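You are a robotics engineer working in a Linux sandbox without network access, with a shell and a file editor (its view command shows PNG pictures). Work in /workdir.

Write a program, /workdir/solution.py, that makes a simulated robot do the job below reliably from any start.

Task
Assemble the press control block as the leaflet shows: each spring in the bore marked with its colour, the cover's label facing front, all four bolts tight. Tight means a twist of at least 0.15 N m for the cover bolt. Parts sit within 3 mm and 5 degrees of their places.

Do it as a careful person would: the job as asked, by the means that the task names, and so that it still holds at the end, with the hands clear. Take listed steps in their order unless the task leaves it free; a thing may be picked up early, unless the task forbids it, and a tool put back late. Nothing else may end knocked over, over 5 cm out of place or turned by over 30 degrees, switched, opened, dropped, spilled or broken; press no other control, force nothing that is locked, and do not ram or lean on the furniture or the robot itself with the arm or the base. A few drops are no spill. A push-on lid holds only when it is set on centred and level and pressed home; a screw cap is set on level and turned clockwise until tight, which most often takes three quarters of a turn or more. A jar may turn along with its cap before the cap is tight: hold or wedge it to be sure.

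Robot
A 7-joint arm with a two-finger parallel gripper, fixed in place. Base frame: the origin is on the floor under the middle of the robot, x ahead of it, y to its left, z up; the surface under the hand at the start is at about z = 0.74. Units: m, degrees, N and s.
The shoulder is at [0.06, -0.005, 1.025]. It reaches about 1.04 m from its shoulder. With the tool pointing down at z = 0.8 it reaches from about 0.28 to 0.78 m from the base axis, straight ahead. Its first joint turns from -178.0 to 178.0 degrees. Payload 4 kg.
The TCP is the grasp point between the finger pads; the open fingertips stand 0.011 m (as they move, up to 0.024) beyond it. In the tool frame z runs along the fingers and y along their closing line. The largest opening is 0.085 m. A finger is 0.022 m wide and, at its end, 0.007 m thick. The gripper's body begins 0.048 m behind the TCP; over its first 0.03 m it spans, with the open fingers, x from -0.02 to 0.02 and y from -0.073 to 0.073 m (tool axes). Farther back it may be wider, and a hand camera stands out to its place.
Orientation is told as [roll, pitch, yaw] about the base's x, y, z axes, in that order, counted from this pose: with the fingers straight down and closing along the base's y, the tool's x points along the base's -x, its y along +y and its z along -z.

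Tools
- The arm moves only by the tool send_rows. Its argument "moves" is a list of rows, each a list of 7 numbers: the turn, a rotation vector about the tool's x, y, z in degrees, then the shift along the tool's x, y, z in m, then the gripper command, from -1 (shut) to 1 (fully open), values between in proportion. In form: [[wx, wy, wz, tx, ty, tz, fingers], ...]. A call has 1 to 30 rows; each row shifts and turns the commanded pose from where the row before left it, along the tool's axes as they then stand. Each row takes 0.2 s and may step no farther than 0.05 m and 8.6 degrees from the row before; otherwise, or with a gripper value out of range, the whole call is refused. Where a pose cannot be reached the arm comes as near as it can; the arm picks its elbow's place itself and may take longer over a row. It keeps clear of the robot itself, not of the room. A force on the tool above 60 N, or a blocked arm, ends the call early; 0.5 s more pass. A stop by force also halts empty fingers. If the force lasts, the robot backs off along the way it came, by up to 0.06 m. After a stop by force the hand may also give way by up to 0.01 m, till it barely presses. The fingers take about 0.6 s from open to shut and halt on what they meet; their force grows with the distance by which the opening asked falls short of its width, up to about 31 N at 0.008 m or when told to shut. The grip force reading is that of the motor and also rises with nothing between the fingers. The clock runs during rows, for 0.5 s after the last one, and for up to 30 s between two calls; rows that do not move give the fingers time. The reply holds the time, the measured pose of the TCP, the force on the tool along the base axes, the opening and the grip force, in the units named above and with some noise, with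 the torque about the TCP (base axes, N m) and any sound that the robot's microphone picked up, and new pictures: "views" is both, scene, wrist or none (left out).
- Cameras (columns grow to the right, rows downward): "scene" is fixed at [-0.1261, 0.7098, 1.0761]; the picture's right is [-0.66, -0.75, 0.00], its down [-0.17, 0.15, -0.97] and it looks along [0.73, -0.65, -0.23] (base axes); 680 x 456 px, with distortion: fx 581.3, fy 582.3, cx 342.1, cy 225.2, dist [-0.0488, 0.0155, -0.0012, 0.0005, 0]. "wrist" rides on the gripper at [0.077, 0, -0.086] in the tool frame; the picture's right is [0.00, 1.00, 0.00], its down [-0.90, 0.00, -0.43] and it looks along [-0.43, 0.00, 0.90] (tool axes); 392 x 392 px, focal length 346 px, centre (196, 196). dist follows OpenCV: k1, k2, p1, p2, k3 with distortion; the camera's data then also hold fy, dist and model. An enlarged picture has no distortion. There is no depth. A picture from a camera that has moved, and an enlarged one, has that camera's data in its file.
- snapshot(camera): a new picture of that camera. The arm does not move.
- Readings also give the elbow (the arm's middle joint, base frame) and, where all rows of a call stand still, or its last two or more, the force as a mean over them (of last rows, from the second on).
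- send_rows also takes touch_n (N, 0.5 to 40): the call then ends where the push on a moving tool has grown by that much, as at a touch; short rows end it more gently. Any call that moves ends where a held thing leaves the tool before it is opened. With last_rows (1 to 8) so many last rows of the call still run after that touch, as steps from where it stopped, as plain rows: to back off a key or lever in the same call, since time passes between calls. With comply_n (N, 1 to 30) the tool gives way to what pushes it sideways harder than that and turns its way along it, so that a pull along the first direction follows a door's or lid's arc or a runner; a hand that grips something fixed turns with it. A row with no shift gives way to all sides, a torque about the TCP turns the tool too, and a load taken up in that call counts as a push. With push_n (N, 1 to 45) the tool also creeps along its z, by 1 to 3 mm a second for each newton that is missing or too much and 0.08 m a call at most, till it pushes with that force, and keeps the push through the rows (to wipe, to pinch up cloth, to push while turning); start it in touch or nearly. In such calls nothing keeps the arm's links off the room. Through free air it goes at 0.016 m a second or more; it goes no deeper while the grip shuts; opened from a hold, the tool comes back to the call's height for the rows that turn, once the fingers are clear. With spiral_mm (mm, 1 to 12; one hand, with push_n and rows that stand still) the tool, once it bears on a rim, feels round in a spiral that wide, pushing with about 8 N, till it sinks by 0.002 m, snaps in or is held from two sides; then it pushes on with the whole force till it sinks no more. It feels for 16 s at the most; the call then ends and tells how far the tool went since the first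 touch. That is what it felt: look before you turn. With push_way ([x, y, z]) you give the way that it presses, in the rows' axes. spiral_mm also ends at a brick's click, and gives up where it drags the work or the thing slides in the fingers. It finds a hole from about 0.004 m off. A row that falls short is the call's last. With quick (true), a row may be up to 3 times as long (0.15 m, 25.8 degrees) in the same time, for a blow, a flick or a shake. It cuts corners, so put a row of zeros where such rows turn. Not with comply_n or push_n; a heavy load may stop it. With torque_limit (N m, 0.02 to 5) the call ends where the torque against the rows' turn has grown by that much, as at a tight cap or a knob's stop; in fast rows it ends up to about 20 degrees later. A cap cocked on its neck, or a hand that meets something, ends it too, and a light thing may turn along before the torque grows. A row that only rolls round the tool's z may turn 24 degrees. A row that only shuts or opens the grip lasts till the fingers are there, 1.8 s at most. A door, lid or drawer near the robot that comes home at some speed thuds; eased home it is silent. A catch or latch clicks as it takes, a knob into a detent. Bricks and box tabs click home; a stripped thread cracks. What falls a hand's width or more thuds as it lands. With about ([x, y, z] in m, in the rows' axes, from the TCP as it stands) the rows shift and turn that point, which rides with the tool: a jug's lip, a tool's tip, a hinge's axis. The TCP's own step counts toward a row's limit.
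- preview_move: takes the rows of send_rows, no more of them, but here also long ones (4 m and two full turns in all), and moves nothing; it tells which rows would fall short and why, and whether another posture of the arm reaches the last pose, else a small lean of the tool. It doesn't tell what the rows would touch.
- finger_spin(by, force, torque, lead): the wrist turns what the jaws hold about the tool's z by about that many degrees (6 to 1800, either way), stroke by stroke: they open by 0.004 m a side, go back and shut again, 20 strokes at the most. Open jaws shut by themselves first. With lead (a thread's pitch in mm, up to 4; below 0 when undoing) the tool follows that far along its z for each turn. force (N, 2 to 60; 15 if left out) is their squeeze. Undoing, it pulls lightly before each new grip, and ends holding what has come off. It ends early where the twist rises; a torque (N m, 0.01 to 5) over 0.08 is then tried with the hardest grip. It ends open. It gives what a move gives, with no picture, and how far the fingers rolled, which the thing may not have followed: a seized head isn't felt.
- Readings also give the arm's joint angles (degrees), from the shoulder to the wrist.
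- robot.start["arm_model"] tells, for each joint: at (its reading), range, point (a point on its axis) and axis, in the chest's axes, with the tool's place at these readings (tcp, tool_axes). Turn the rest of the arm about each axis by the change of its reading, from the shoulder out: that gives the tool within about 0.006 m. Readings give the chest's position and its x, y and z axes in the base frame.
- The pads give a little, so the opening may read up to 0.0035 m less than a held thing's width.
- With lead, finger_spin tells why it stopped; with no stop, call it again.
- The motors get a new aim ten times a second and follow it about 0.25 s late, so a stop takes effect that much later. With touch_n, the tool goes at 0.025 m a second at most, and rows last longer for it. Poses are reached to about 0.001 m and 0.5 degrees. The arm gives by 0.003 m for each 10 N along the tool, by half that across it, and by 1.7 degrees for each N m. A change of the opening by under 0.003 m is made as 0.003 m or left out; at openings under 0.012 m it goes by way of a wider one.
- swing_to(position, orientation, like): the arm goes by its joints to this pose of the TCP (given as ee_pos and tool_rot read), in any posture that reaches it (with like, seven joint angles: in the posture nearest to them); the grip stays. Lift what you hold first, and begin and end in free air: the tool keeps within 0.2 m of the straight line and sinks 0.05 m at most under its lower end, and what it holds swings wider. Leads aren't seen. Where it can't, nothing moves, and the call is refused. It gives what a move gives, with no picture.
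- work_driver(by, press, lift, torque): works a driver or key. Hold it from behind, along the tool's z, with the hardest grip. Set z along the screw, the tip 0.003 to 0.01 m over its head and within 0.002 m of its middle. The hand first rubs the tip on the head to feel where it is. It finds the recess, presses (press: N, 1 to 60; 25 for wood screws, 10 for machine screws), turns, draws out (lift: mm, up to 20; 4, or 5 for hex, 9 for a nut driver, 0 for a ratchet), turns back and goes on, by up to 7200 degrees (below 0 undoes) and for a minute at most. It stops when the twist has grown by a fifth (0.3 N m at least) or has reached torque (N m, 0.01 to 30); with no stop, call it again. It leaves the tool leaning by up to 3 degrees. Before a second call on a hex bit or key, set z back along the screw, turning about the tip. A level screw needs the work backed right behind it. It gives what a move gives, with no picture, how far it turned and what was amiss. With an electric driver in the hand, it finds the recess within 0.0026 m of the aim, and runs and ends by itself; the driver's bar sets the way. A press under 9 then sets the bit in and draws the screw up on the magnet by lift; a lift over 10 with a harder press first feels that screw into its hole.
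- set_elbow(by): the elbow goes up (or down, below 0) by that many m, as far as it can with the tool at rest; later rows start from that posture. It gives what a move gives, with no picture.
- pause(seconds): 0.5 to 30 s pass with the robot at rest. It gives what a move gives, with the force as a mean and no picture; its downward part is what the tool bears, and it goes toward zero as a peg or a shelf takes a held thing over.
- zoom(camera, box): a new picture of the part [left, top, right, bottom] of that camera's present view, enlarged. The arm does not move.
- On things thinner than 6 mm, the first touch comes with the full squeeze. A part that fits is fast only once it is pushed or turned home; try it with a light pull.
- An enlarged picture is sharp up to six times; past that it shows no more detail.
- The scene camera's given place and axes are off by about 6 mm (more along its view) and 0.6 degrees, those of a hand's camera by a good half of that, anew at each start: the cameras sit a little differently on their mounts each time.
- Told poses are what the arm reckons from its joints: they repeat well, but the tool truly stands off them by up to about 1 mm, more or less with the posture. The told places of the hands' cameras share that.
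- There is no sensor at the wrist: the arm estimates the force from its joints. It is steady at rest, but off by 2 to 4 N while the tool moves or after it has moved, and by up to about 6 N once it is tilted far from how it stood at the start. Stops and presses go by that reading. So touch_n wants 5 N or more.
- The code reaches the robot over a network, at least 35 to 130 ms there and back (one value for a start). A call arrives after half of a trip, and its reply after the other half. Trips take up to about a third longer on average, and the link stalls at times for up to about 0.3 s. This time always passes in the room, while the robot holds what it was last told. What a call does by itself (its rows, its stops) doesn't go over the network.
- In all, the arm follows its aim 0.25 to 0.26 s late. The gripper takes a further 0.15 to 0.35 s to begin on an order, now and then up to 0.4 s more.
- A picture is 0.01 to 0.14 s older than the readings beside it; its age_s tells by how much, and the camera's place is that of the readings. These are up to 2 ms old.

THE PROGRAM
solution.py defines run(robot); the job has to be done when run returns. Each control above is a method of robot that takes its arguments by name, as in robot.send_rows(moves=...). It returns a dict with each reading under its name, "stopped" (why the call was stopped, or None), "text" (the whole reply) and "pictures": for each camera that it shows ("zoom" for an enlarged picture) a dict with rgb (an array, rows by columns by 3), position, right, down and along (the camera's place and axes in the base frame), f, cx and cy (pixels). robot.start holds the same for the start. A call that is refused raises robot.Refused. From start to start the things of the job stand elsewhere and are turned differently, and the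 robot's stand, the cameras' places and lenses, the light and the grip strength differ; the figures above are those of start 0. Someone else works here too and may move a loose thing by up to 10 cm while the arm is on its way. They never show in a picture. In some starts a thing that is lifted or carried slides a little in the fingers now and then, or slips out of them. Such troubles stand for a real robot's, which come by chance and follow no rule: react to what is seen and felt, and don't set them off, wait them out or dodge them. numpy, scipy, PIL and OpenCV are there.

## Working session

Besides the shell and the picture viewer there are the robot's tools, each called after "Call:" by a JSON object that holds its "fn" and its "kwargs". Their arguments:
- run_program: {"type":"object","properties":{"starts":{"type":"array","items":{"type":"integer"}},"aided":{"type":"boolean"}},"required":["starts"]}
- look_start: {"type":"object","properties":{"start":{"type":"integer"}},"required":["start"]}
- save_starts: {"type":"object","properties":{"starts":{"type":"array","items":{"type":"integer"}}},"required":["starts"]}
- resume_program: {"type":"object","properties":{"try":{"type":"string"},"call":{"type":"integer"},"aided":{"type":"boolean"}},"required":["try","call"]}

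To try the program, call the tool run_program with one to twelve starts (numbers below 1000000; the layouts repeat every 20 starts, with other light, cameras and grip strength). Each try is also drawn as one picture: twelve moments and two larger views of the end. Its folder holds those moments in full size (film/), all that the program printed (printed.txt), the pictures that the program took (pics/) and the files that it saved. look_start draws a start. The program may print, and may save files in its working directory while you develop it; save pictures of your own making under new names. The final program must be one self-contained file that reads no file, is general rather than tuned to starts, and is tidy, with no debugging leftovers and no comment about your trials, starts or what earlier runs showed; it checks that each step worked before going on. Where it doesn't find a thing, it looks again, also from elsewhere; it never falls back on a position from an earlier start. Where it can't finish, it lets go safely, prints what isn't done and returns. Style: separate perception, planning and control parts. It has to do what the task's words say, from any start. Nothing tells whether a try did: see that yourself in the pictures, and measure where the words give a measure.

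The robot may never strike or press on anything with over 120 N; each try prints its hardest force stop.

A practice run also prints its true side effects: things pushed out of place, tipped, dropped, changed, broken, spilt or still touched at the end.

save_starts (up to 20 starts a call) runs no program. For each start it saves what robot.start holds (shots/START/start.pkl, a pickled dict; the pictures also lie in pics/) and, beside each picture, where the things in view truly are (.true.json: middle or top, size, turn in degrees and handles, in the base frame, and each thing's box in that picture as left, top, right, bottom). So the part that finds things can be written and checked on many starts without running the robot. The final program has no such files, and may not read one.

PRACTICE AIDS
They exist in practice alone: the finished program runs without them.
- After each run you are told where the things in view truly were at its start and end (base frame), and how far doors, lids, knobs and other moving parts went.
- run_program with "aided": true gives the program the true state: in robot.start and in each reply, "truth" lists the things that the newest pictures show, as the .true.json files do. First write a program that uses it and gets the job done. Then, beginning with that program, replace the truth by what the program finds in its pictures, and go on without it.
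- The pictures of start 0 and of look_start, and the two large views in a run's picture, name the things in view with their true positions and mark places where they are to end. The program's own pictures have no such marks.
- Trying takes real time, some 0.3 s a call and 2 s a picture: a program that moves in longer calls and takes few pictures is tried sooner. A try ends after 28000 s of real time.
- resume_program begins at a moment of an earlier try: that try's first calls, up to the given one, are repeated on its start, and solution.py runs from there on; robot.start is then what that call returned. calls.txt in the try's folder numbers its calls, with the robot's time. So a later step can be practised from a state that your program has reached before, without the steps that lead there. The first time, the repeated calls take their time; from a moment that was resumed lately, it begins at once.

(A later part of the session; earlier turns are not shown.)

```bash
cd /workdir && cat src/h_arm.py src/i_job.py
```

```text
# ======================================================================================
# Control
# ======================================================================================

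class Trouble(Exception):
    """A step went wrong in a way that another attempt may mend."""


class Dropped(Trouble):
    """The held thing has left the fingers."""


class Arm:
    """Moves the tool along poses, works the gripper and takes pictures."""

    LONGEST_STEP, WIDEST_TURN, MOST_ROWS = 0.047, 7.5, 30
    FINEST_PIXEL = 0.18 * MM

    def __init__(self, robot):
        self.robot = robot
        self.optics = Optics()
        self.bias = np.zeros(3)
        self.note(robot.start)
        self.fingers = self.finger_command(self.opening)

    def call(self, control, **arguments):
        try:
            return getattr(self.robot, control)(**arguments)
        except self.robot.Refused as refusal:
            raise Trouble(f"{control} was refused: {refusal}") from None

    def note(self, reply):
        self.reply = reply
        self.opening = reply["grip_width"]
        self.place = reply["ee_pos"] + self.bias
        self.axes = Rotation.from_euler("xyz", reply["tool_rot"], degrees=True).as_matrix() @ TOOL_DOWN

    @property
    def pose(self):
        """The measured pose; its heading tells how far the wrist is wound."""
        heading = bearing(self.axes[:, 1]) - 90
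        along = self.axes[:, 2] @ turn_z(heading)
        wound = natural_heading(self.place) + self.reply["joint angles"][6]
        return Pose(self.place, wound + wrap(heading - wound),
                    float(np.degrees(np.arctan2(-along[0], -along[2]))))

    @staticmethod
    def finger_command(opening):
        return float(np.clip(2 * opening / FULL_OPENING - 1, -1, 1))

    def still_rows(self, count):
        return [[0, 0, 0, 0, 0, 0, self.fingers]] * count

    def rows_along(self, poses, step):
        """Rows from the measured pose through the poses, so that no error builds up."""
        rows, start, place, axes = [], self.pose, self.place, self.axes
        for goal in poses:
            turn = np.hypot(goal.heading - start.heading, goal.lean - start.lean)
            count = int(max(np.linalg.norm(goal.place - start.place) / step,
                            turn / self.WIDEST_TURN)) + 1
            for share in np.arange(1, count + 1) / count:
                pose = start.toward(goal, share)
                turn = Rotation.from_matrix(axes.T @ pose.axes).as_rotvec(degrees=True)
                rows.append([*turn.tolist(), *((pose.place - place) @ axes).tolist(), self.fingers])
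                place, axes = pose.place, pose.axes
            start = goal
        return rows

    def send(self, rows, **options):
        """Run the rows; tells whether a touch that was asked for ended them."""
        for first in range(0, len(rows), self.MOST_ROWS):
            self.note(self.call("send_rows", moves=rows[first:first + self.MOST_ROWS], **options))
            stop = self.reply["stopped"]
            if stop and "left the tool" in stop:
                raise Dropped("it slipped out of the fingers")
            if stop and "as was asked" in stop:
                return True
            if stop:
                raise Trouble(stop)
        return False

    def move(self, *poses, step=LONGEST_STEP, rest=0, **options):
        return self.send(self.rows_along(poses, step) + self.still_rows(rest), **options)

    def error_to(self, pose):
        """How far the fingertips are from where the pose has them."""
        turn = Rotation.from_matrix(self.axes.T @ pose.axes).magnitude()
        return max(np.linalg.norm(self.place - pose.place), 0.05 * turn)

    def settle(self, pose, tolerance=0.35 * MM):
        """Correct what the last move left over."""
        for _ in range(3):
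            if self.error_to(pose) < tolerance:
                return
            self.move(pose, rest=1)
        if self.error_to(pose) > tolerance + 1.5 * MM:
            trace("short", goal=pose.place, h=pose.heading, l=pose.lean, at=self.place, q=self.reply["joint angles"])
            raise Trouble("the arm falls short of its pose")

    def open_to(self, opening):
        self.fingers = self.finger_command(opening)
        self.send(self.still_rows(1))

    def grasp(self, width):
        """Shut the fingers; tells whether they hold something of that width."""
        self.open_to(0)
        if self.opening > width + 1.5 * MM:
            self.send(self.still_rows(3))
        return abs(self.opening - width) < 2.5 * MM

    def spin(self, by, torque):
        """Screw in what lies between the jaws; tells whether the twist has reached the torque.

        The jaws take a new hold at each stroke, so the tool need hardly follow the thread.
        """
        self.note(self.call("finger_spin", by=by, lead=0.1, force=15, torque=torque))
        self.fingers = self.finger_command(self.opening)
        trace("spin", self.reply["stopped"], by=by, at=self.place * 1000, q7=self.reply["joint angles"][6])
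        return "torque asked for" in (self.reply["stopped"] or "")

    def raise_elbow(self):
        """In free air: go back to the elbow-up posture if the shoulder has swung round."""
        swing, pitch, *_ = self.reply["joint angles"]
        pose = self.pose
        toward = bearing(pose.place - WRIST_TO_TCP * pose.axes[:, 2] - SHOULDER)
        if pitch < 0 or abs(swing - toward) > 90:
            trace("swing", q=self.reply["joint angles"])
            roll = float(np.clip(pose.heading - natural_heading(pose.place), -170, 170))
            self.note(self.call("swing_to", position=list(self.reply["ee_pos"]),
                                orientation=list(self.reply["tool_rot"]),
                                like=[toward, 25, 0, 85, 0, 70, roll]))
            trace("swung", q=self.reply["joint angles"])

    def view_of(self, picture):
        """The picture as a view. Its camera's place also shows how far the arm's readings are off."""
        view = View(picture, self.opening, self.optics)
        self.bias = self.bias + 0.25 * np.clip(view.tool_place - self.place, -MM, MM)
        self.note(self.reply)
        return view

    def look(self):
        return self.view_of(self.call("snapshot", camera="wrist")["pictures"]["wrist"])

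    def look_closely(self, points, margin):
        """An enlarged picture that holds the points and `margin` around them."""
        seen = ((np.atleast_2d(points) - self.place) @ self.axes - CAMERA_PLACE) @ CAMERA_AXES
        camera = self.robot.start["pictures"]["wrist"]
        pixels = (camera["cx"], camera["cy"]) + camera["f"] * seen[:, :2] / seen[:, 2:]
        size = len(camera["rgb"])
        scale = camera["f"] / seen[:, 2].min()
        half = np.ptp(pixels, axis=0).max() / 2 + scale * margin + 0.02 * camera["f"]
        half = float(np.clip(half, min(scale * self.FINEST_PIXEL, 1) * size / 2, size / 2))
        x, y = np.clip((pixels.min(axis=0) + pixels.max(axis=0)) / 2, half, size - half).tolist()
        reply = self.call("zoom", camera="wrist", box=[x - half, y - half, x + half, y + half])
        return self.view_of(reply["pictures"]["zoom"])


# ======================================================================================
# The job
# ======================================================================================

TOUCH = 8.0
TIGHTENING_TORQUE, FINAL_TORQUE = 0.22, 0.28
NUDGES = np.array([(0, 0, 0), (0, 0, 0), (1.3, 0, 0), (-1.3, 0, 0), (0, 1, 0), (0, -1, 0)]) * MM
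ATTEMPTS = 7


class Job:
    """Leads the arm through the leaflet's steps, and checks each of them."""

    def __init__(self, robot):
        self.arm = Arm(robot)
        self.bench = None
        self.held = None
        self.stale = False

    # ---- Moving about ----

    def spheres(self):
        hand = hand_spheres(round(self.arm.opening, 3))
        return np.vstack([hand, self.held.held_spheres]) if self.held else hand

    def travel(self, goal):
        *way, _ = plan_route(self.bench, self.arm.pose, goal, self.spheres())
        if way:
            self.arm.move(*way)
        self.arm.move(goal, rest=1)
        self.arm.settle(goal, tolerance=4 * MM)

    def view_from(self, pose):
        self.travel(pose)
        return self.arm.look()

    def rise(self):
        """Go up, over the leaflet's height."""
        self.arm.move(*climb(self.arm.pose, NOMINAL_TABLE + 0.2, 0.62))
        self.arm.move(*climb(self.arm.pose, NOMINAL_TABLE + 0.36, 0.55))
        self.arm.raise_elbow()

    # ---- Handling ----

    def lower(self, pose, touch=TOUCH):
        """From straight over the pose, feel down to it; tells how far over it the tool stopped."""
        self.arm.settle(pose.at_height(self.arm.place[2]))
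        if self.arm.move(pose, touch_n=touch):
            return self.arm.place[2] - pose.place[2]
        return 0.0

    def take(self, grasp):
        """Come down on the thing with the fingers on either side of it, and grip it."""
        short = self.lower(grasp.pose)
        if short > 2.5 * MM:
            raise Trouble("the fingers met something on their way down")
        self.arm.settle(grasp.pose.moved(UP * (short + MM) * (short != 0)), tolerance=0.5 * MM)
        if not self.arm.grasp(grasp.width):
            self.arm.open_to(grasp.width + 2 * grasp.gap)
            raise Trouble("the fingers did not close on it")
        self.held = grasp
        trace("took", width=self.arm.opening * 1000, short=short / MM)

    def let_go(self):
        held, self.held = self.held, None
        self.arm.open_to(held.width + 2 * RELEASE_GAP)

    def set_down(self, pose):
        """Put what the hand holds down at the pose, and lift the hand clear of it."""
        self.travel(pose.moved(UP * 0.03))
        short = self.lower(pose)
        trace("set down", short=short / MM)
        self.let_go()
        self.arm.move(self.arm.pose.moved(UP * 0.04))

    # ---- Finding things ----

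    def search_block(self):
        self.rise()
        for pose in search_poses():
            self.arm.move(*sweep(self.arm.pose, pose), rest=1)
            view = self.arm.look()
            colour = table_colour(view)
            if colour is not None:
                self.arm.optics.table_rgb = view.table_rgb = colour
                if block := find_block(view, NOMINAL_TABLE + BLOCK_SIZE[2]):
                    return block
        raise Trouble("the block is not to be seen")

    def find_block_again(self):
        """Look round the block's last place, and take on the place where it is now."""
        bench, block = self.bench, self.bench.block
        spots = [(0, 0), (-0.1, 0.1), (-0.1, -0.1), (0, 0.18), (0, -0.18), (0.1, 0)]
        poses = [overview(block.point(x + MARK_X, y), 0.36) for x, y in spots]
        for pose in with_room(bench, poses, self.spheres()):
            view = self.view_from(pose)
            found = block_under_cover(view, block) if bench.covered else find_block(view, block.origin[2])
            if found and found.bore_y == block.bore_y:
                trace("block", moved=(found.origin - block.origin) / MM, yaw=found.yaw - block.yaw)
                bench.block = replace(found, yaw=block.yaw + wrap(found.yaw - block.yaw))
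                return True
        return False

    def sight_block(self, view):
        """Correct the block's place by its marks in the view; tells whether they were there."""
        block = self.bench.block
        marks = sight_marks(view, block, reach=3.5 * MM)
        if marks:
            shift = np.mean([place - block.mark(colour) for colour, place in marks.items()], axis=0)
            trace("marks", n=len(marks), shift=shift / MM)
            block.origin = block.origin + shift
        return bool(marks)

    def survey_views(self):
        views = []
        for pose in survey_poses(self.bench.block):
            self.arm.move(*sweep(self.arm.pose, pose), rest=1)
            views.append(self.arm.look())
        self.arm.raise_elbow()
        return views

    def explore(self):
        """Find the block, learn the camera's mount from it and take stock of the table."""
        self.bench = Bench(self.search_block())
        views = self.survey_views()
        self.bench.leaflet = find_leaflet(Chart(views, self.bench.block))
        poses = with_room(self.bench, calibration_poses(self.bench.block), self.spheres())
        result = calibrate([self.view_from(pose) for pose in poses], self.bench.block)
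        if len(poses) < 4 or not result:
            raise Trouble("the sightings of the block disagree")
        self.arm.optics.mount, self.bench.block = result
        for view in views:
            view.set_mount(self.arm.optics.mount)
        self.bench = survey_bench(Chart(views, self.bench.block), self.bench)
        self.stale = False
        trace("stock", [(p.kind.name, np.round(p.top[:2], 3).tolist()) for p in self.bench.parts])

    def survey_again(self):
        """Take stock anew. Parts that are no longer where they were are searched for."""
        self.rise()
        self.arm.open_to(FULL_OPENING)
        self.find_block_again()
        self.rise()
        chart, before = Chart(self.survey_views(), self.bench.block), self.bench.parts
        self.bench = bench = survey_bench(chart, self.bench)
        seen = bench.parts
        bench.parts = [part for part in before if part.tilt == 0 and among(part, seen)]
        trace("stock", len(bench.parts), [(p.kind.name, np.round(p.top[:2], 3).tolist()) for p in seen if not among(p, bench.parts)])
        for kind in bench.missing():
            leads = [part.top for part in seen + before if part.kind is kind and not among(part, bench.parts)]
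            for lead in leads + find_leads(chart, bench, kind):
                if kind in bench.missing():
                    self.retrieve(kind, lead)
        self.stale = False

    def examine(self, kind, near):
        """Look at the place from several sides; gives the part of this kind that is there, if any."""
        views = []
        self.arm.fingers = self.arm.finger_command(FULL_OPENING)
        for pose in close_views(self.bench, near):
            self.travel(pose)
            views.append(self.arm.look_closely(near, 0.03 + kind.length / 2))
        part = identify(views, self.bench, kind, near) if len(views) > 1 else None
        trace("EXAM", kind.name, views=len(views), near=near * 1000, **(dict(mid=part.middle * 1000, tilt=part.tilt, az=bearing(part.axis)) if part else {}))
        return None if not part or among(part, self.bench.parts) else part

    def retrieve(self, kind, near):
        """If a stray part is near that place, stand it where it can be taken, and list it."""
        for _ in range(4):
            part = self.examine(kind, near)
            if not part:
                return
            ready = part.tilt == 0 and any(grasps_of(self.bench, part))
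            plan = None if ready else plan_righting(self.bench, part)
            if not plan:
                return self.bench.parts.append(part)
            grasp, release = plan
            trace("righting", lean=grasp.pose.lean, roll=roll_of(grasp.pose), width=grasp.width / MM, down=release.lean, to=release.place * 1000)
            self.arm.fingers = self.arm.finger_command(grasp.width + 2 * grasp.gap)
            self.travel(grasp.pose.moved(UP * (part.solid.frame.origin[2] - part.lowest + 0.012)))
            self.take(grasp)
            self.set_down(release)
            near = carried(part, grasp.pose, release).middle

    # ---- The round parts ----

    def find_part(self, part, pose):
        """Pin the part down from the pose, or else from straight above."""
        self.travel(pose)
        top = locate_part(self.arm.look_closely(part.top, part.kind.radius + 0.012), part, 9 * MM)
        if top is None:
            for above in with_room(self.bench, [overview(part.top, 0.24)], self.spheres()):
                self.travel(above)
                top = locate_part(self.arm.look_closely(part.top, 0.035), part, 0.014)
        if top is None:
            self.bench.parts.remove(part)
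            raise Trouble(f"the {part.kind.name} is not where it was")
        part.top = top

    def fetch(self, seat):
        kind, bench = seat.kind, self.bench
        width = 2 * kind.radius
        plan = plan_transfer(bench, seat, [part for part in bench.parts if part.kind is kind and part.tilt == 0])
        if not plan:
            raise Trouble(f"no {kind.name} is seen where the fingers have room")
        part, heading, grip = plan
        self.arm.fingers = self.arm.finger_command(width + 2 * FINGER_GAP)
        self.find_part(part, look_pose(bench, part, heading, grip))
        _, heading, grip = plan_transfer(bench, seat, [part]) or plan
        trace("plan", seat.name, lean=grip.lean, roll=heading - natural_heading(part.top), top=part.top * 1000)
        self.travel(look_pose(bench, part, heading, grip))
        bench.parts.remove(part)
        self.take(Grasp(grip.pose(part.top, heading), width, part.spheres, grip=grip))

    def aim(self, seat):
        """Bring the held part over its hole; gives the heading and how far over the seat it is let go."""
        kind, held = seat.kind, self.held
        for _ in range(3):
            block = self.bench.block
            placing = plan_placing(self.bench, seat, held.grip)
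            if not placing:
                raise Trouble("the fingers have no room at its seat")
            heading, drop, _ = placing
            self.travel(held.grip.pose(seat.hover(block), heading))
            mouth = block.point(*seat.hole, kind.mouth)
            if kind is BOLT:
                seen = locate_hole(self.arm.look_closely(mouth, 0.012), mouth)
                if seen is not None:
                    block.origin = block.origin + seen - mouth
                    return heading, drop
            else:
                mark = min(map(block.mark, COLOURS), key=lambda mark: flat_distance(mark, mouth)
                           + (not in_sight(self.arm.pose, held.width, mark, MARK_RADIUS)))
                view = self.arm.look_closely([mouth, mark], 0.012)
                trace("HAND", kind.name, top=held.grip.top(self.arm.pose) * 1000, heading=heading)
                if self.sight_block(view):
                    return heading, drop
            if not self.find_block_again():
                break
        raise Trouble("its hole is not to be seen")

    def insert(self, seat):
        """Feel the held part into its hole and let it go there."""
        kind, grip = seat.kind, self.held.grip
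        for nudge in NUDGES:
            heading, drop = self.aim(seat)
            block = self.bench.block
            top = seat.top(block) + turn_z(heading) @ nudge
            entering = block.origin[2] + kind.mouth + kind.length
            self.arm.move(grip.pose(np.r_[top[:2], entering + 0.011], heading), rest=1)
            short = self.lower(grip.pose(top + UP * drop, heading))
            entry = entering - grip.top(self.arm.pose)[2]
            trace("insert", short=short / MM, entry=entry / MM, drop=drop / MM, force=self.arm.reply["ft_force"])
            if entry > LEAST_ENTRY - 1.5 * MM:
                return self.let_go()
            self.arm.move(self.arm.pose.moved(UP * 0.015))
        raise Trouble("it does not go into its hole")

    def look_at_seat(self, seat, top):
        """From over the seat: how far the top of its part is from that place; None if unseen."""
        pose = self.arm.pose
        self.travel(top_grip(FULL_OPENING / 2, -0.05, max(pose.lean, 0)).pose(top, pose.heading))
        offset = seated_offset(self.arm.look_closely(top, seat.kind.radius + 0.014), seat.kind, top)
        trace("SEAT", seat.kind.name, top=top * 1000)
        return offset

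    def is_seated(self, seat):
        offset = self.look_at_seat(seat, seat.top(self.bench.block))
        return offset is not None and offset[2] < 2.5 * MM

    def press_home(self, seat):
        """Press with the shut fingertips on a part that stands proud of its seat."""
        pose = top_grip(0, 0, 0).pose(seat.top(self.bench.block) + UP * 0.5 * MM, self.arm.pose.heading)
        self.travel(pose.moved(UP * (seat.kind.mouth + seat.kind.length - seat.kind.seated + 0.01)))
        self.arm.open_to(0)
        self.lower(pose, touch=1.5 * TOUCH)
        self.arm.move(self.arm.pose.moved(UP * 0.02))
        self.arm.open_to(FULL_OPENING / 2)

    def fit_part(self, seat):
        self.fetch(seat)
        try:
            self.insert(seat)
        except Dropped:
            self.held = None
            if flat_distance(self.arm.place, seat.top(self.bench.block)) > 0.03 or not self.is_seated(seat):
                raise
        if not self.is_seated(seat):
            self.press_home(seat)
            if not self.is_seated(seat):
                raise Trouble("it does not sit in its place")
        self.bench.filled.append(seat)

    # ---- The cover ----

    def read_label(self):
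        """Turn the cover's frame so that the label is seen on its front."""
        cover, seen = self.bench.cover, []
        self.arm.fingers = self.arm.finger_command(FULL_OPENING)
        for pose in side_views(self.bench, cover):
            direction = bearing(pose.axes @ CAMERA_ALONG)
            if any(abs(wrap(direction - other)) < 50 for other in seen):
                continue
            seen.append(direction)
            view = self.view_from(pose)
            cover = locate_cover(view, cover, 8 * MM)
            if not cover:
                raise Trouble("the cover is not where it was")
            evidence = label_evidence([view], cover)
            trace("label", evidence=evidence)
            if abs(evidence) > 0.15:
                self.bench.cover = replace(cover, yaw=wrap(cover.yaw + 180 * (evidence < 0)))
                return
        raise Trouble("the cover's label is not to be seen")

    def fetch_cover(self):
        """Take the cover; gives the tool's heading from the cover's yaw."""
        if not self.bench.cover:
            raise Trouble("the cover is not to be seen")
        self.read_label()
        plan = plan_cover(self.bench)
        if not plan:
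            raise Trouble("the fingers have no room at the cover")
        grip, turn, gap = plan
        cover = self.bench.cover
        self.arm.fingers = self.arm.finger_command(COVER_SIZE[0] + 2 * gap)
        view = self.view_from(unwound(grip.pose(cover.origin + UP * 0.06, cover.yaw + turn)))
        cover = locate_cover(view, cover, 6 * MM)
        if not cover:
            raise Trouble("the cover is not where it was")
        cover.origin[2] = self.bench.block.table + COVER_SIZE[2]
        pose = unwound(grip.pose(cover.origin, cover.yaw + turn))
        self.arm.move(pose.moved(UP * 0.035))
        self.bench.cover = None
        self.take(Grasp(pose, COVER_SIZE[0], cover_spheres(cover), gap, grip))
        return turn

    def fit_cover(self):
        turn = self.fetch_cover()
        bench, planned = self.bench, self.held.grip
        beside = unwound(planned.pose(bench.cover_seat.point(0.021, 0, 0.036), bench.block.yaw + turn))
        view = self.view_from(beside)
        trace("HAND", "cover", top=planned.top(self.arm.pose) * 1000, heading=beside.heading)
        grip = measure_cover_grip(view, self.arm.pose, planned)
        if not grip or abs(grip.lean - planned.lean) > 6:
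            raise Trouble("it has shifted in the fingers")
        if not self.sight_block(view):
            raise Trouble("the block is not where it was")
        for nudge in NUDGES[1:]:
            pose = grip.pose(bench.cover_seat.origin + turn_z(beside.heading) @ nudge - UP * MM, beside.heading)
            self.arm.move(pose.moved(UP * 0.036), rest=1)
            short = self.lower(pose, touch=1.5 * TOUCH)
            trace("cover on", short=short / MM, force=self.arm.reply["ft_force"])
            if short < 4 * MM:
                break
            self.arm.move(pose.moved(UP * 0.036))
        else:
            raise Trouble("it does not go on")
        self.let_go()
        self.arm.move(self.arm.pose.moved(UP * 0.06), rest=1)
        cover = locate_cover(self.arm.look(), bench.cover_seat, 4 * MM)
        if not cover or np.linalg.norm(cover.origin - bench.cover_seat.origin) > 2.8 * MM:
            raise Trouble("it does not sit in its place")
        bench.covered = True

    # ---- The bolts ----

    def tighten(self, seat):
        """Spin the bolt down between the fingertips until it resists, then give it a firmer twist."""
        width, head = 2 * BOLT.radius, self.bench.block.point(*seat.hole, BOLT.seated)
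        self.arm.fingers = self.arm.finger_command(width + 2 * FINGER_GAP)
        grip = top_grip(width, BOLT.grip_depth - 2 * MM, 0)
        self.travel(grip.pose(head + UP * 0.035, natural_heading(head)))
        offset = self.look_at_seat(seat, head)
        if offset is None:
            raise Trouble("the bolt is not where it was")
        head[:2] += offset[:2]
        self.arm.move(grip.pose(head + UP * 0.016, self.arm.pose.heading))
        for _ in range(4):
            if self.lower(grip.pose(head, self.arm.pose.heading)) > MM:
                raise Trouble("the fingers met something on their way down")
            if self.arm.spin(800, TIGHTENING_TORQUE):
                break
        else:
            raise Trouble("it does not come tight")
        self.arm.settle(grip.pose(head, self.arm.pose.heading), tolerance=0.5 * MM)
        self.arm.spin(60, FINAL_TORQUE)
        self.arm.move(self.arm.pose.moved(UP * 0.02))
        offset = self.look_at_seat(seat, head)
        if offset is None or offset[2] > 2.5 * MM:
            raise Trouble("its head is not down on the cover")

    # ---- The whole ----

    def attempt(self, name, step, *arguments):
        """Do the step; after a trouble, put the load back, look at the bench anew and try again."""
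        for _ in range(ATTEMPTS):
            try:
                if self.held:
                    self.set_down(self.held.pose)
                if self.stale and step != self.explore:
                    self.survey_again()
                step(*arguments)
                return True
            except Trouble as trouble:
                print(f"{name}: {trouble}")
                self.stale = True
                if isinstance(trouble, Dropped):
                    self.held = None
        return False

    def withdraw(self):
        """Let go of what is still held, as low as can be, and take the hand clear."""
        with suppress(Trouble):
            if self.held:
                self.set_down(self.held.pose)
        with suppress(Trouble):
            if self.held:
                self.arm.move(self.arm.pose.at_height(self.bench.block.table), touch_n=TOUCH)
                self.let_go()
        with suppress(Trouble):
            self.rise()

    def steps(self):
        return ([(seat.name, self.fit_part, seat) for seat in assembly_seats(self.bench.block)]
                + [("cover", self.fit_cover)]
                + [(seat.name, self.fit_part, seat) for seat in bolt_seats()]
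                + [(f"tightening {seat.name}", self.tighten, seat) for seat in bolt_seats()])

    def run(self):
        if not self.attempt("survey", self.explore):
            self.withdraw()
            return print("Not done: the block was not found, so nothing is assembled.")
        steps = self.steps()
        while steps and self.attempt(*steps[0]):
            steps.pop(0)
        self.withdraw()
        print("Not done: " + ", ".join(step[0] for step in steps) if steps else "The block is assembled.")


def run(robot):
    Job(robot).run()
```

```bash
cd /workdir && cat dev/build.py dev/h_debug.py dev/h_lay.py dev/runlib.py dev/data.py dev/tiles.py dev/h_drop.py dev/h_stats.py
```

```text
import glob,sys
src=''.join(open(f).read() for f in sorted(glob.glob('/workdir/src/*.py')))
open('/workdir/dev/main.py','w').write(src)
for h in sys.argv[1:]: src+='\n\n'+open(f'/workdir/dev/{h}.py').read()
open('/workdir/solution.py','w').write(src)
import time as _time, traceback as _tb
_S={'truth':[],'t':0,'n':0,'t0':_time.time()}
_NAME={'cage':'valve cage','poppet':'hollow poppet','dowel':'dowel pin','orifice':'brass orifice','bolt':'cover bolt','tight bolt':'cover bolt','cover':'control cover',**{f'{c} spring':f'{c} poppet spring' for c in COLOURS}}
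_log=open('trace.txt','w'); _q=open('joints.txt','w')
def _out(*a):
    print('%.0f p%d'%(_S['t'],_S['n']),*a,file=_log,flush=True)
def trace(*words,**values):
    extra=''
    if words[0] in('HAND','SEAT') and _S['truth']:
        T=[t for t in _S['truth'] if _NAME[words[1]] in t['name']]
        if T:
            top=values['top']/1000; t=min(T,key=lambda t:np.linalg.norm(t['centre']-top))
            L=next((k.length for k in (CAGE,POPPET,DOWEL,ORIFICE,BOLT,*SPRINGS.values()) if words[1].endswith(k.name)),.032)
            d=(np.array(t['centre'])+UP*L/2-top)@turn_z(values.get('heading',0))*1000
            extra='TRUE d=%s tilt=%s yaw=%s'%(np.round(d,1).tolist(),t.get('tilt'),t.get('yaw'))
    if words[0]=='EXAM' and _S['truth']:
        T=[t for t in _S['truth'] if _NAME[words[1]] in t['name']]
        if T:
            t=min(T,key=lambda t:np.linalg.norm(t['centre']-values.get('mid',values['near'])/1000))
            extra='TRUE %s tilt=%s yaw=%s'%(t['centre'],t.get('tilt'),t.get('yaw'))
    _out(*words,*['%s=%s'%(k,np.round(np.array(v,float),2).tolist()) for k,v in values.items()],extra)
class _Spy:
    def __init__(s,r): s.r=r; s.start=r.start; s.Refused=r.Refused
    def __getattr__(s,name):
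        f=getattr(s.r,name)
        def call(**k):
            r=f(**k)
            if r.get('pictures'): _S['n']+=1; _S['truth']=r.get('truth') or []
            _S['t']=r.get('time',_S['t'])
            if 'joint angles' in r: _q.write('%.1f %s %s %s\n'%(_S['t'],name,r['ee_pos'],r['joint angles'])); _q.flush()
            if r.get('stopped') and 'as was asked' not in r['stopped']: _out('STOP',name,r['stopped'],r.get('ee_pos'),r.get('grip_width'))
            for key in r:
                if 'sound' in key or 'heard' in key: _out('SOUND',key,r[key])
            return r
        return call
import pickle as _pk
_identify=identify; _ex=[]
def _pic(v): return dict(rgb=v.rgb.astype(np.uint8),f=v.focal,cx=v.centre[0],cy=v.centre[1],position=v.told_place,right=v.told_axes[:,0],down=v.told_axes[:,1],along=v.told_axes[:,2])
def _plain(b):
    P=lambda s:(s.frame.origin,s.frame.yaw,s.half,s.radius)
    return dict(block=(b.block.origin,b.block.yaw,b.block.bore_y),leaflet=b.leaflet and (b.leaflet.frame.origin,b.leaflet.frame.yaw),cover=b.cover and (b.cover.origin,b.cover.yaw),racks=[P(s) for s in b.racks],key=[P(s) for s in b.key],parts=[(p.kind.name,p.top,p.axis) for p in b.parts],filled=[(s.kind.name,s.hole) for s in b.filled],covered=b.covered,free=b.free)
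def identify(views,bench,kind,near):
    _ex.append(dict(views=[(_pic(v),v.opening) for v in views],optics=(_S['arm'].optics.mount,_S['arm'].optics.table_rgb),bench=_plain(bench),kind=kind.name,near=near,truth=_S['truth'],t=_S['t']))
    _pk.dump(_ex,open('exam.pkl','wb'))
    return _identify(views,bench,kind,near)
_init=Arm.__init__
def _init2(self,robot): _init(self,robot); _S['arm']=self
Arm.__init__=_init2
_run=run
_print=print
def print(*a,**k):
    if 'file' not in k: _out('PRINT',*a)
    _print(*a,**k)
def run(robot):
    try: _run(_Spy(robot))
    except Exception: _print(_tb.format_exc()[-900:]); _out(_tb.format_exc())
    _print('sim %.0f real %.0f pics %d'%(_S['t'],_time.time()-_S['t0'],_S['n']))
def _run(robot):
    job=Job(robot); arm=job.arm; job.explore(); bench=job.bench
    for kind in (POPPET,CAGE,DOWEL,BOLT,ORIFICE,SPRINGS['red']):
      try:
        part=min((p for p in bench.parts if p.kind is kind),key=lambda p:abs(flat_distance(p.top,SHOULDER)-.55))
        bench.parts.remove(part); part=job.examine(kind,part.top)
        if not part: continue
        for k in range((2,2,1,1,1,1)[[POPPET,CAGE,DOWEL,BOLT,ORIFICE,SPRINGS['red']].index(kind)]):
            if k==0:
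                opts=[o for o in crosswise_grasps(part) if o[0]>20]
                import builtins; orig=crosswise_grasps; globals()['crosswise_grasps']=lambda p:[o for o in orig(p) if o[0]>20]
                plan=plan_righting(bench,part); globals()['crosswise_grasps']=orig
            else: plan=plan_righting(bench,part.reversed())
            if not plan: _out('no plan'); break
            grasp,release=plan
            trace("laying",lean=grasp.pose.lean,roll=roll_of(grasp.pose),down=release.lean,to=release.place*1000)
            arm.fingers=arm.finger_command(grasp.width+2*grasp.gap)
            job.travel(grasp.pose.moved(UP*(part.solid.frame.origin[2]-part.lowest+.012))); job.take(grasp); job.set_down(release)
            part=carried(part,grasp.pose,release); _out('expect',np.round(part.middle,3),round(part.tilt),round(bearing(part.axis)))
            _ex_n=len(_ex); seen=job.examine(kind,part.middle); _ex[-1]['expect']=(part.top,part.axis); _pk.dump(_ex,open('exam.pkl','wb'))
        if kind in (POPPET,CAGE): bench.parts.append(part)
        else: job.retrieve(kind,part.middle)
      except Trouble as e:
        _out('trouble',e)
        if job.held: job.let_go()
        job.rise()
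from data import *; import cv2
def pics(run):
    fs=[f for f in sorted(glob.glob(f'/workdir/runs/{run}/pics/*.png')) if 'scene' not in f and not f.endswith('000_wrist.png')]
    return [None]+fs
def pic(f):
    p=json.load(open(f.replace('.png','.json'))); p['rgb']=cv2.imread(f)[...,::-1].copy(); return p
import sys,glob,pickle,json,re; sys.path.insert(0,'/workdir/dev')
import numpy as np
def surveys():
    out={}
    for f in sorted(glob.glob('/workdir/runs/*/survey.pkl')):
        o=pickle.load(open(f,'rb')); s=int(re.search(r'start(\d+)',f).group(1))
        if o['survey']: out[s]=o
    return dict(sorted(out.items()))
def truth(s,o=None):
    T=[]
    for f in glob.glob(f'/workdir/shots/{s%20}/pics/*.true.json'): T+=json.load(open(f))['things']
    if o: T+=o.get('truth',[])
    U=[]
    for t in T:
        if not any(u['name']==t['name'] and np.linalg.norm(np.subtract(u['centre'],t['centre']))<.004 for u in U): U.append(t)
    return U
def load(o):
    import main as m
    op=m.Optics(); v=m.View(*o['search'][-1],op); op.table_rgb=m.table_colour(v)
    b=m.find_block(m.View(*o['search'][-1],op),.796)
    cs=[m.View(p,w,op) for p,w in o['cal']]
    op.mount,b=m.calibrate(cs,b)
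    return op,b,[m.View(p,w,op) for p,w in o['survey']],cs
import pickle,sys,numpy as np,cv2,re
run=sys.argv[1]; pat=sys.argv[2] if len(sys.argv)>2 else '.'; n=int(sys.argv[3]) if len(sys.argv)>3 else 4
L=[e for e in pickle.load(open(f'runs/{run}/log.pkl','rb')) if re.search(pat,e['tag'])]
ims=[]
for e in L:
    a=cv2.resize(e['pic']['rgb'],(392,392)).copy(); cv2.putText(a,e['tag'],(4,16),0,.55,(255,255,0),1); ims.append(a)
while len(ims)%n: ims.append(ims[0]*0)
cv2.imwrite('dev/t.png',np.vstack([np.hstack(ims[i:i+n]) for i in range(0,len(ims),n)])[...,::-1])
import pickle
def _run(robot):
    job=Job(robot); arm=job.arm; job.explore(); rng=np.random.default_rng(int(abs(robot.start['pictures']['scene']['position'][0])*1e4))
    seats=assembly_seats(job.bench.block)+bolt_seats(); out={'drops':[],'survey':[],'close':[],'truth':[]}
    for i in (0,1,3,4,5,6,7,8,9,10,11,12,13,14):
        try: job.fetch(seats[i])
        except Trouble as e: _out('skip',e); arm.move(arm.pose.at_height(.9)); continue
        home=job.load.home; p=arm.pose; h=rng.uniform(.04,.13); out['drops'].append((seats[i].kind.name,home,h))
        try: arm.move(p.moved(UP*h+np.r_[rng.normal(0,.008,2),0]*(h>.08)))
        except Dropped: pass
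        job.let_go()
    job.rise(); arm.open_to(FULL_OPENING)
    def keep(k,f,**a):
        r=f(camera='wrist',**a); out[k].append((list(r['pictures'].values())[0],arm.opening)); return r
    for pose in survey_poses(job.bench.block):
        arm.move(*sweep(arm.pose,pose),rest=1); r=keep('survey',robot.snapshot)
        for t in r['truth']:
            if not any(np.linalg.norm(np.subtract(u['centre'],t['centre']))<.004 for u in out['truth']): out['truth'].append(t)
    out.update(optics=(arm.optics.mount,arm.optics.table_rgb),block=(job.bench.block.origin,job.bench.block.yaw,job.bench.block.bore_y),leaflet=(job.bench.leaflet.frame.origin,job.bench.leaflet.frame.yaw))
    pickle.dump(out,open('lying.pkl','wb'))
    def grab(t,tag):
        v=arm.look_closely(np.array(t['centre']),.04)
        out['close'].append((t,tag,dict(rgb=v.rgb.astype(np.uint8),f=v.focal,cx=v.centre[0],cy=v.centre[1],position=v.told_place,right=v.told_axes[:,0],down=v.told_axes[:,1],along=v.told_axes[:,2]),arm.opening)); return v
    for t in out['truth']:
        if not any(n in t['name'] for n in _NAME.values()) or t.get('tilt',0)<15: continue
        c=np.array(t['centre'])
        try:
            for pose in with_room(job.bench,[overview(c,.24)],job.spheres()):
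                job.travel(pose); v=grab(t,'top')
                if not any(n in t['name'] for n in ('hollow','orifice','cage')): continue
                g=level_shifts(.032,.001); m=v.sample(v.shade('brass' if 'orif' in t['name'] else 'grey'),c+g)>.5
                if m.sum()<20: continue
                a=bearing(np.linalg.eigh(np.cov(g[m,:2].T))[1][:,1])
                for d in (0,180):
                    ps=[unwound(viewpoint(c,.24,a+d,0)),unwound(viewpoint(c,.24,a+d+180,52))]
                    for pose in with_room(job.bench,[p for p in ps if workable(p,0)],job.spheres())[:1]:
                        job.travel(pose); grab(t,'end')
        except Trouble as e: _out('skip',e)
    pickle.dump(out,open('lying.pkl','wb'))
def _watch(robot):
    known=_S.setdefault('known',[])
    for t in _S['truth']:
        c=np.array(t['centre'])
        if not any(k[0]==t['name'] and np.linalg.norm(k[1]-c)<.002 for k in known):
            known.append((t['name'],c))
            if _S.get('armed') and t['foot_top_z'][0]<.775 and np.linalg.norm(c[:2]-_S['job'].bench.block.origin[:2])>.03 and _S['job'].bench.block.solid.beside(c)>0 or _S.get('armed') and 'block' in t['name']:
                _out('NEW',t['name'],c,'tilt',t.get('tilt'),'yaw',t.get('yaw'))
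_view_of=Arm.view_of
def _vo(self,picture):
    _watch(None); return _view_of(self,picture)
Arm.view_of=_vo
def _run(robot):
    job=Job(robot); _S['job']=job; arm=job.arm
    for t in robot.start.get('truth',[]): _S.setdefault('known',[]).append((t['name'],np.array(t['centre'])))
    job.attempt('survey',job.explore); _S['armed']=True
    steps=[(s.name,job.fit_part,s) for s in assembly_seats(job.bench.block)]+[('cover',job.fit_cover)]+[(s.name,job.fit_part,s) for s in bolt_seats()]
    for name,step,*a in steps:
        for _ in range(2):
            try:
                if job.stale: job.survey_again()
                step(*a); break
            except Dropped as e:
                print(name,'DROP at',np.round(arm.place,3),'home',np.round(job.load.home,3),'lean',job.load.grip.lean); job.load=None; job.stale=True; break
            except Trouble as e:
                print(name,e)
                try: job.recover()
                except Trouble as e: print('recover',e); job.load=None; job.stale=True
    job.rise()
```

```bash
cd /workdir && for s in 1 8 19; do echo == $s; grep -v -E "^[0-9]+ p[0-9]+ (standing|locate|stock|marks)" runs/022_start$s/trace.txt | cut -c1-210 | head -70; done
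```

```text
== 1
66 p24 EXAM poppet views=3.0 near=[492.67, 376.31, 794.51] mid=[491.33, 377.37, 767.51] tilt=0.0 az=0.0 TRUE [0.493, 0.377, 0.767] tilt=0 yaw=-101.0
66 p24 laying lean=-20.0 roll=10.97 down=70.0 to=[432.97, 438.28, 760.56] 
78 p24 took width=17.7 short=0.0 
85 p24 set down short=0.0 
86 p24 expect [0.441 0.442 0.75 ] 90 -156
98 p27 silhouette poppet score=0.54 
98 p27 EXAM poppet views=3.0 near=[441.29, 442.02, 749.51] mid=[442.06, 441.23, 749.51] tilt=90.0 az=26.8 TRUE [0.444, 0.442, 0.749] tilt=90 yaw=-67.0
98 p27 laying lean=-20.0 roll=24.87 down=70.0 to=[447.68, 458.37, 770.56] 
111 p27 took width=18.0 short=0.0 
123 p27 set down short=0.0 
125 p27 expect [0.465 0.466 0.768] 180 -176
139 p30 silhouette poppet score=0.42 
139 p30 EXAM poppet views=3.0 near=[465.16, 466.16, 767.51] TRUE [0.469, 0.464, 0.767] tilt=180 yaw=-30.0
149 p33 EXAM cage views=3.0 near=[536.97, 234.06, 794.51] mid=[535.94, 235.54, 767.51] tilt=0.0 az=0.0 TRUE [0.537, 0.235, 0.767] tilt=0 yaw=-142.0
149 p33 laying lean=-20.0 roll=3.6 down=70.0 to=[387.33, 180.77, 766.67] 
165 p33 took width=30.9 short=0.0 
178 p33 set down short=0.0 
180 p33 expect [0.395 0.178 0.756] 90 158
189 p36 silhouette cage score=0.45 
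189 p36 EXAM cage views=3.0 near=[394.79, 177.75, 756.01] mid=[397.57, 178.77, 756.01] tilt=90.0 az=157.71 TRUE [0.396, 0.174, 0.756] tilt=90 yaw=-113.0
189 p36 laying lean=-20.0 roll=49.69 down=70.0 to=[385.01, 181.71, 770.17] 
197 p36 took width=30.9 short=0.0 
204 p36 set down short=0.0 
206 p36 expect [0.395 0.178 0.768] 180 -170
216 p39 silhouette cage score=0.52 
216 p39 EXAM cage views=3.0 near=[394.79, 177.75, 767.51] mid=[396.83, 176.26, 782.21] tilt=179.36 az=-57.85 TRUE [0.397, 0.175, 0.767] tilt=180 yaw=-34.0
227 p42 silhouette dowel score=0.51 
227 p42 EXAM dowel views=3.0 near=[585.24, -77.67, 770.51] mid=[587.16, -75.6, 766.38] tilt=0.39 az=-172.59 TRUE [0.585, -0.078, 0.755] tilt=0 yaw=-1.0
227 p42 laying lean=-25.0 roll=21.22 down=64.61 to=[437.68, -73.11, 761.69] 
241 p42 took width=9.9 short=0.0 
251 p42 set down short=0.0 
253 p42 expect [ 0.444 -0.086  0.746] 90 118
262 p45 silhouette dowel score=0.63 
262 p45 EXAM dowel views=3.0 near=[444.28, -85.97, 745.53] mid=[448.1, -98.06, 745.51] tilt=90.0 az=-64.01 TRUE [0.446, -0.1, 0.745] tilt=90 yaw=25.0
271 p48 silhouette dowel score=0.64 
271 p48 EXAM dowel views=3.0 near=[444.28, -85.97, 745.53] mid=[448.0, -98.49, 745.51] tilt=90.0 az=-64.43 TRUE [0.446, -0.1, 0.745] tilt=90 yaw=25.0
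271 p48 righting lean=-20.0 roll=49.41 width=10.0 down=70.0 to=[434.01, -66.15, 762.63] 
285 p48 took width=9.6 short=0.0 
295 p48 set down short=0.0 
305 p51 silhouette dowel score=0.49 
305 p51 EXAM dowel views=3.0 near=[444.28, -85.97, 755.51] mid=[445.55, -88.42, 765.57] tilt=0.91 az=95.8 TRUE [0.443, -0.09, 0.755] tilt=180 yaw=103.0
305 p51 righting lean=0.0 roll=12.75 width=10.0 down=0.91 to=[449.94, -87.45, 766.48] 
318 p51 took width=9.6 short=0.0 
324 p51 set down short=9.99 
334 p54 EXAM dowel views=3.0 near=[444.28, -85.97, 755.62] mid=[443.97, -85.62, 755.51] tilt=0.0 az=0.0 TRUE [0.442, -0.088, 0.755] tilt=180 yaw=90.0
348 p57 silhouette bolt score=0.54 
348 p57 EXAM bolt views=3.0 near=[623.76, -258.96, 798.51] mid=[624.62, -254.0, 768.84] tilt=9.99 az=-42.67 TRUE [0.625, -0.26, 0.771] tilt=0 yaw=-90.0
348 p57 laying lean=65.0 roll=18.88 down=-11.83 to=[472.42, -257.98, 767.4] 
362 p57 took width=12.9 short=0.0 
373 p57 set down short=0.0 
375 p57 expect [ 0.445 -0.254  0.746] 87 -8
383 p60 silhouette bolt score=0.58 
383 p60 EXAM bolt views=3.0 near=[445.23, -253.97, 745.97] mid=[449.02, -252.46, 745.97] tilt=86.82 az=-6.98 TRUE [0.445, -0.255, 0.745] tilt=86 yaw=-94.0
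394 p63 silhouette bolt score=0.63 
394 p63 EXAM bolt views=3.0 near=[445.23, -253.97, 745.97] mid=[449.9, -253.69, 745.97] tilt=86.82 az=-7.46 TRUE [0.445, -0.255, 0.745] tilt=86 yaw=-94.0
394 p63 righting lean=-20.0 roll=24.24 width=13.0 down=66.82 to=[442.9, -233.84, 794.83] 
408 p63 took width=12.9 short=0.0 
419 p63 set down short=0.0 
432 p66 silhouette bolt score=0.61 
432 p66 EXAM bolt views=3.0 near=[445.23, -253.97, 767.01] mid=[443.13, -258.23, 767.01] tilt=180.0 az=143.48 TRUE [0.441, -0.259, 0.766] tilt=0 yaw=-130.0
445 p69 silhouette orifice score=0.59 
445 p69 EXAM orifice views=3.0 near=[558.68, -421.33, 764.51] mid=[563.0, -421.97, 752.51] tilt=0.0 az=0.0 TRUE [0.558, -0.424, 0.752] tilt=0 yaw=96.0
445 p69 laying lean=-20.0 roll=68.85 down=70.0 to=[501.66, -486.68, 760.61] 
453 p69 short goal=[0.58, -0.41, 0.81] h=210.0 l=-20.0 at=[0.54, -0.4, 0.89] q=[-56.5, 79.1, -101.1, 44.6, -90.6, -112.7, 175.0] 
453 p69 trouble the arm falls short of its pose
469 p72 silhouette red spring score=0.63 
469 p72 EXAM red spring views=3.0 near=[603.94, 327.44, 785.51] mid=[603.41, 329.77, 759.51] tilt=0.0 az=0.0 TRUE [0.605, 0.327, 0.766] tilt=0 yaw=-90.0
469 p72 laying lean=-20.0 roll=57.67 down=70.0 to=[392.79, 429.91, 760.61] 
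477 p72 short goal=[0.6, 0.34, 0.84] h=270.0 l=-20.0 at=[0.62, 0.34, 0.89] q=[19.2, 79.3, -101.8, 33.8, -86.3, -111.0, 175.2] 
477 p72 trouble the arm falls short of its pose
== 8
75 p24 EXAM poppet views=3.0 near=[378.91, 419.63, 793.64] mid=[378.65, 419.79, 766.64] tilt=0.0 az=0.0 TRUE [0.378, 0.419, 0.767] tilt=0 yaw=-22.0
75 p24 laying lean=-20.0 roll=7.05 down=70.0 to=[411.78, 375.24, 759.69] 
88 p24 took width=17.5 short=0.0 
96 p24 set down short=0.0 
98 p24 expect [0.421 0.375 0.749] 90 176
109 p27 silhouette poppet score=0.55 
109 p27 EXAM poppet views=3.0 near=[420.89, 374.61, 748.64] mid=[420.48, 373.49, 748.64] tilt=90.0 az=175.65 TRUE [0.42, 0.374, 0.749] tilt=90 yaw=-94.0
109 p27 laying lean=-20.0 roll=49.74 down=70.0 to=[425.86, 376.53, 769.69] 
120 p27 took width=17.3 short=0.0 
127 p27 set down short=0.0 
130 p27 expect [0.445 0.375 0.767] 180 179
141 p29 short goal=[0.36, 0.37, 0.87] h=184.22 l=50.0 at=[0.38, 0.37, 0.88] q=[112.6, 46.3, 68.3, 123.7, 111.5, -13.9, -166.2] 
141 p29 trouble the arm falls short of its pose
154 p32 EXAM cage views=3.0 near=[482.33, 241.09, 793.64] mid=[481.13, 240.73, 766.64] tilt=0.0 az=0.0 TRUE [0.481, 0.24, 0.767] tilt=0 yaw=133.0
154 p32 laying lean=-20.0 roll=0.24 down=70.0 to=[437.66, 162.33, 765.8] 
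167 p32 trouble the fingers did not close on it
179 p35 EXAM dowel views=3.0 near=[600.73, 10.04, 769.64] mid=[600.52, 9.58, 754.64] tilt=0.0 az=0.0 TRUE [0.6, 0.009, 0.755] tilt=0 yaw=-46.0
179 p35 laying lean=-25.0 roll=119.54 down=65.0 to=[427.69, 77.31, 760.67] 
186 p35 short goal=[0.59, -0.0, 0.82] h=60.0 l=-25.0 at=[0.54, 0.06, 0.87] q=[78.0, 99.1, 115.2, 122.9, 92.5, -69.4, -175.5] 
186 p35 trouble the arm falls short of its pose
200 p38 silhouette bolt score=0.57 
200 p38 EXAM bolt views=3.0 near=[627.66, -159.48, 797.64] mid=[626.23, -159.48, 766.14] tilt=0.0 az=0.0 TRUE [0.625, -0.16, 0.771] tilt=0 yaw=-90.0
200 p38 laying lean=65.0 roll=14.8 down=-21.82 to=[467.93, -177.3, 767.88] 
212 p38 took width=12.7 short=0.0 
223 p38 set down short=0.0 
226 p38 expect [ 0.445 -0.177  0.745] 87 0
237 p40 short goal=[0.47, -0.1, 0.85] h=75.24 l=50.0 at=[0.47, -0.13, 0.86] q=[32.1, 112.0, 145.0, 121.2, 93.4, -117.0, -175.4] 
237 p40 trouble the arm falls short of its pose
250 p43 silhouette orifice score=0.57 
250 p43 EXAM orifice views=3.0 near=[491.19, -79.92, 763.64] mid=[488.41, -81.29, 759.13] tilt=1.38 az=-1.37 TRUE [0.488, -0.082, 0.752] tilt=0 yaw=-172.0
250 p43 laying lean=-20.0 roll=10.43 down=68.62 to=[415.78, -116.21, 759.93] 
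266 p43 took width=11.9 short=0.0 
277 p43 set down short=0.0 
279 p43 expect [ 0.421 -0.129  0.746] 87 110
288 p46 silhouette orifice score=0.82 
288 p46 EXAM orifice views=3.0 near=[420.67, -129.39, 746.21] mid=[423.92, -137.13, 746.82] tilt=79.29 az=109.8 TRUE [0.423, -0.138, 0.746] tilt=90 yaw=-159.0
298 p49 silhouette orifice score=0.82 
298 p49 EXAM orifice views=3.0 near=[420.67, -129.39, 746.21] mid=[423.82, -136.98, 746.68] tilt=79.8 az=109.27 TRUE [0.423, -0.138, 0.746] tilt=90 yaw=-159.0
298 p49 righting lean=70.0 roll=51.64 width=12.0 down=-9.8 to=[430.12, -132.77, 766.99] 
310 p49 took width=11.6 short=1.39 
325 p49 set down short=0.0 
335 p52 silhouette orifice score=0.55 
335 p52 EXAM orifice views=3.0 near=[420.67, -129.39, 751.64] mid=[417.87, -128.49, 751.64] tilt=0.0 az=0.0 TRUE [0.417, -0.129, 0.752] tilt=0 yaw=175.0
351 p55 silhouette red spring score=0.73 
351 p55 EXAM red spring views=3.0 near=[605.42, 428.53, 784.64] mid=[605.38, 427.51, 777.14] tilt=0.0 az=0.0 TRUE [0.605, 0.427, 0.766] tilt=0 yaw=-90.0
351 p55 laying lean=65.0 roll=8.35 down=-25.0 to=[519.86, 374.01, 767.12] 
367 p55 took width=11.9 short=0.0 
378 p55 set down short=0.0 
380 p55 expect [0.517 0.375 0.746] 90 -11
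389 p58 silhouette red spring score=0.68 
389 p58 EXAM red spring views=3.0 near=[516.89, 374.57, 745.64] mid=[505.42, 378.43, 745.64] tilt=90.0 az=170.46 TRUE [0.505, 0.378, 0.746] tilt=90 yaw=-101.0
400 p61 silhouette red spring score=0.68 
400 p61 EXAM red spring views=3.0 near=[516.89, 374.57, 745.64] mid=[505.66, 378.47, 745.64] tilt=90.0 az=170.89 TRUE [0.505, 0.378, 0.746] tilt=90 yaw=-101.0
400 p61 righting lean=-25.0 roll=49.08 width=12.0 down=65.0 to=[507.59, 355.21, 763.65] 
411 p61 took width=11.6 short=0.0 
422 p61 set down short=0.0 
432 p64 silhouette red spring score=0.79 
432 p64 EXAM red spring views=3.0 near=[516.89, 374.57, 758.64] mid=[516.82, 374.34, 758.64] tilt=0.0 az=0.0 TRUE [0.516, 0.374, 0.759] tilt=0 yaw=-75.0
== 19
72 p25 EXAM poppet views=3.0 near=[158.07, 539.85, 793.59] mid=[157.77, 540.41, 766.59] tilt=0.0 az=0.0 TRUE [0.159, 0.54, 0.767] tilt=0 yaw=130.0
72 p25 laying lean=-20.0 roll=10.05 down=70.0 to=[84.68, 501.33, 759.65] 
87 p25 took width=17.6 short=0.0 
98 p25 set down short=0.0 
100 p25 expect [0.089 0.509 0.749] 90 -118
109 p28 silhouette poppet score=0.55 
109 p28 EXAM poppet views=3.0 near=[89.01, 509.37, 748.59] mid=[88.61, 509.68, 748.59] tilt=90.0 az=-119.36 TRUE [0.09, 0.509, 0.749] tilt=90 yaw=152.0
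109 p28 laying lean=-20.0 roll=24.86 down=70.0 to=[73.68, 497.93, 769.65] 
123 p28 took width=17.6 short=0.0 
132 p28 set down short=0.0 
134 p28 expect [0.089 0.509 0.767] 180 96
145 p31 silhouette poppet score=0.47 
145 p31 EXAM poppet views=3.0 near=[89.01, 509.37, 766.59] mid=[89.58, 510.49, 766.59] tilt=0.0 az=0.0 
155 p34 EXAM cage views=3.0 near=[270.37, 507.58, 793.59] mid=[270.1, 506.94, 766.59] tilt=0.0 az=0.0 
155 p34 laying lean=-20.0 roll=7.35 down=70.0 to=[195.97, 570.43, 765.75] 
171 p34 took width=31.1 short=0.0 
181 p34 set down short=0.0 
183 p34 expect [0.191 0.577 0.755] 90 -53
194 p37 silhouette cage score=0.49 
194 p37 EXAM cage views=3.0 near=[191.1, 576.85, 755.09] mid=[190.18, 576.44, 755.09] tilt=90.0 az=-50.48 
194 p37 laying lean=-20.0 roll=49.8 down=70.0 to=[197.48, 568.44, 769.25] 
207 p37 took width=30.5 short=0.0 
216 p37 set down short=0.0 
218 p37 expect [0.191 0.577 0.767] 180 -10
229 p40 silhouette cage score=0.5 
229 p40 EXAM cage views=3.0 near=[191.1, 576.85, 766.59] mid=[192.09, 581.14, 766.59] tilt=180.0 az=56.02 
243 p43 EXAM dowel views=3.0 near=[728.17, 139.82, 769.59] mid=[728.71, 138.88, 754.59] tilt=0.0 az=0.0 
243 p43 no plan
256 p46 EXAM dowel views=3.0 near=[728.71, 138.88, 754.59] mid=[728.87, 138.79, 754.59] tilt=0.0 az=0.0 
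267 p49 silhouette bolt score=0.59 
267 p49 EXAM bolt views=3.0 near=[697.88, 257.68, 797.59] mid=[696.19, 258.09, 771.09] tilt=0.0 az=0.0 
267 p49 laying lean=65.0 roll=8.17 down=-21.82 to=[639.01, 223.53, 767.84] 
280 p49 took width=12.9 short=0.0 
290 p49 set down short=0.0 
292 p49 expect [0.631 0.202 0.745] 87 69
302 p52 silhouette bolt score=0.63 
302 p52 EXAM bolt views=3.0 near=[630.84, 201.73, 745.05] mid=[631.88, 202.15, 745.05] tilt=86.82 az=70.09 
311 p55 silhouette bolt score=0.63 
311 p55 EXAM bolt views=3.0 near=[630.84, 201.73, 745.05] mid=[631.85, 202.13, 745.05] tilt=86.82 az=69.78 
311 p55 righting lean=-20.0 roll=48.43 width=13.0 down=66.82 to=[611.73, 194.98, 793.91] 
323 p55 took width=12.9 short=0.0 
331 p55 set down short=0.0 
344 p58 silhouette bolt score=0.65 
344 p58 EXAM bolt views=3.0 near=[630.84, 201.73, 766.09] mid=[631.89, 202.66, 766.09] tilt=0.0 az=0.0 
352 p61 silhouette orifice score=0.67 
352 p61 EXAM orifice views=3.0 near=[565.0, 182.9, 763.59] mid=[566.09, 180.79, 751.59] tilt=0.0 az=0.0 
352 p61 laying lean=-20.0 roll=10.08 down=70.0 to=[544.8, 104.52, 759.7] 
361 p61 took width=11.5 short=0.0 
371 p61 set down short=0.0 
373 p61 expect [0.563 0.1   0.746] 90 166
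382 p64 silhouette orifice score=0.8 
382 p64 EXAM orifice views=3.0 near=[562.55, 100.18, 745.59] mid=[563.38, 100.64, 745.59] tilt=90.0 az=-12.98 
390 p67 silhouette orifice score=0.8 
390 p67 EXAM orifice views=3.0 near=[562.55, 100.18, 745.59] mid=[563.36, 100.56, 745.59] tilt=90.0 az=166.28 
390 p67 righting lean=-25.0 roll=24.55 width=12.0 down=65.0 to=[541.68, 105.28, 761.61] 
401 p67 took width=11.5 short=0.0 
412 p67 set down short=0.0 
422 p70 silhouette orifice score=0.66 
422 p70 EXAM orifice views=3.0 near=[562.55, 100.18, 751.59] mid=[563.83, 99.57, 759.26] tilt=0.58 az=98.5 
422 p70 righting lean=0.0 roll=11.04 width=12.0 down=0.58 to=[568.31, 101.25, 767.45] 
434 p70 took width=12.0 short=0.0 
437 p70 set down short=7.82 
445 p73 silhouette orifice score=0.66 
445 p73 EXAM orifice views=3.0 near=[562.55, 100.18, 751.68] mid=[561.87, 100.35, 751.59] tilt=0.0 az=0.0 
458 p76 silhouette red spring score=0.72 
458 p76 EXAM red spring views=3.0 near=[266.74, 660.34, 784.59] mid=[266.81, 659.3, 777.09] tilt=0.0 az=0.0 
458 p76 laying lean=-20.0 roll=101.44 down=70.0 to=[79.0, 637.08, 759.7] 
474 p76 took width=11.5 short=0.0 
482 p76 set down short=0.0 
484 p76 expect [0.09  0.645 0.746] 90 -143
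```

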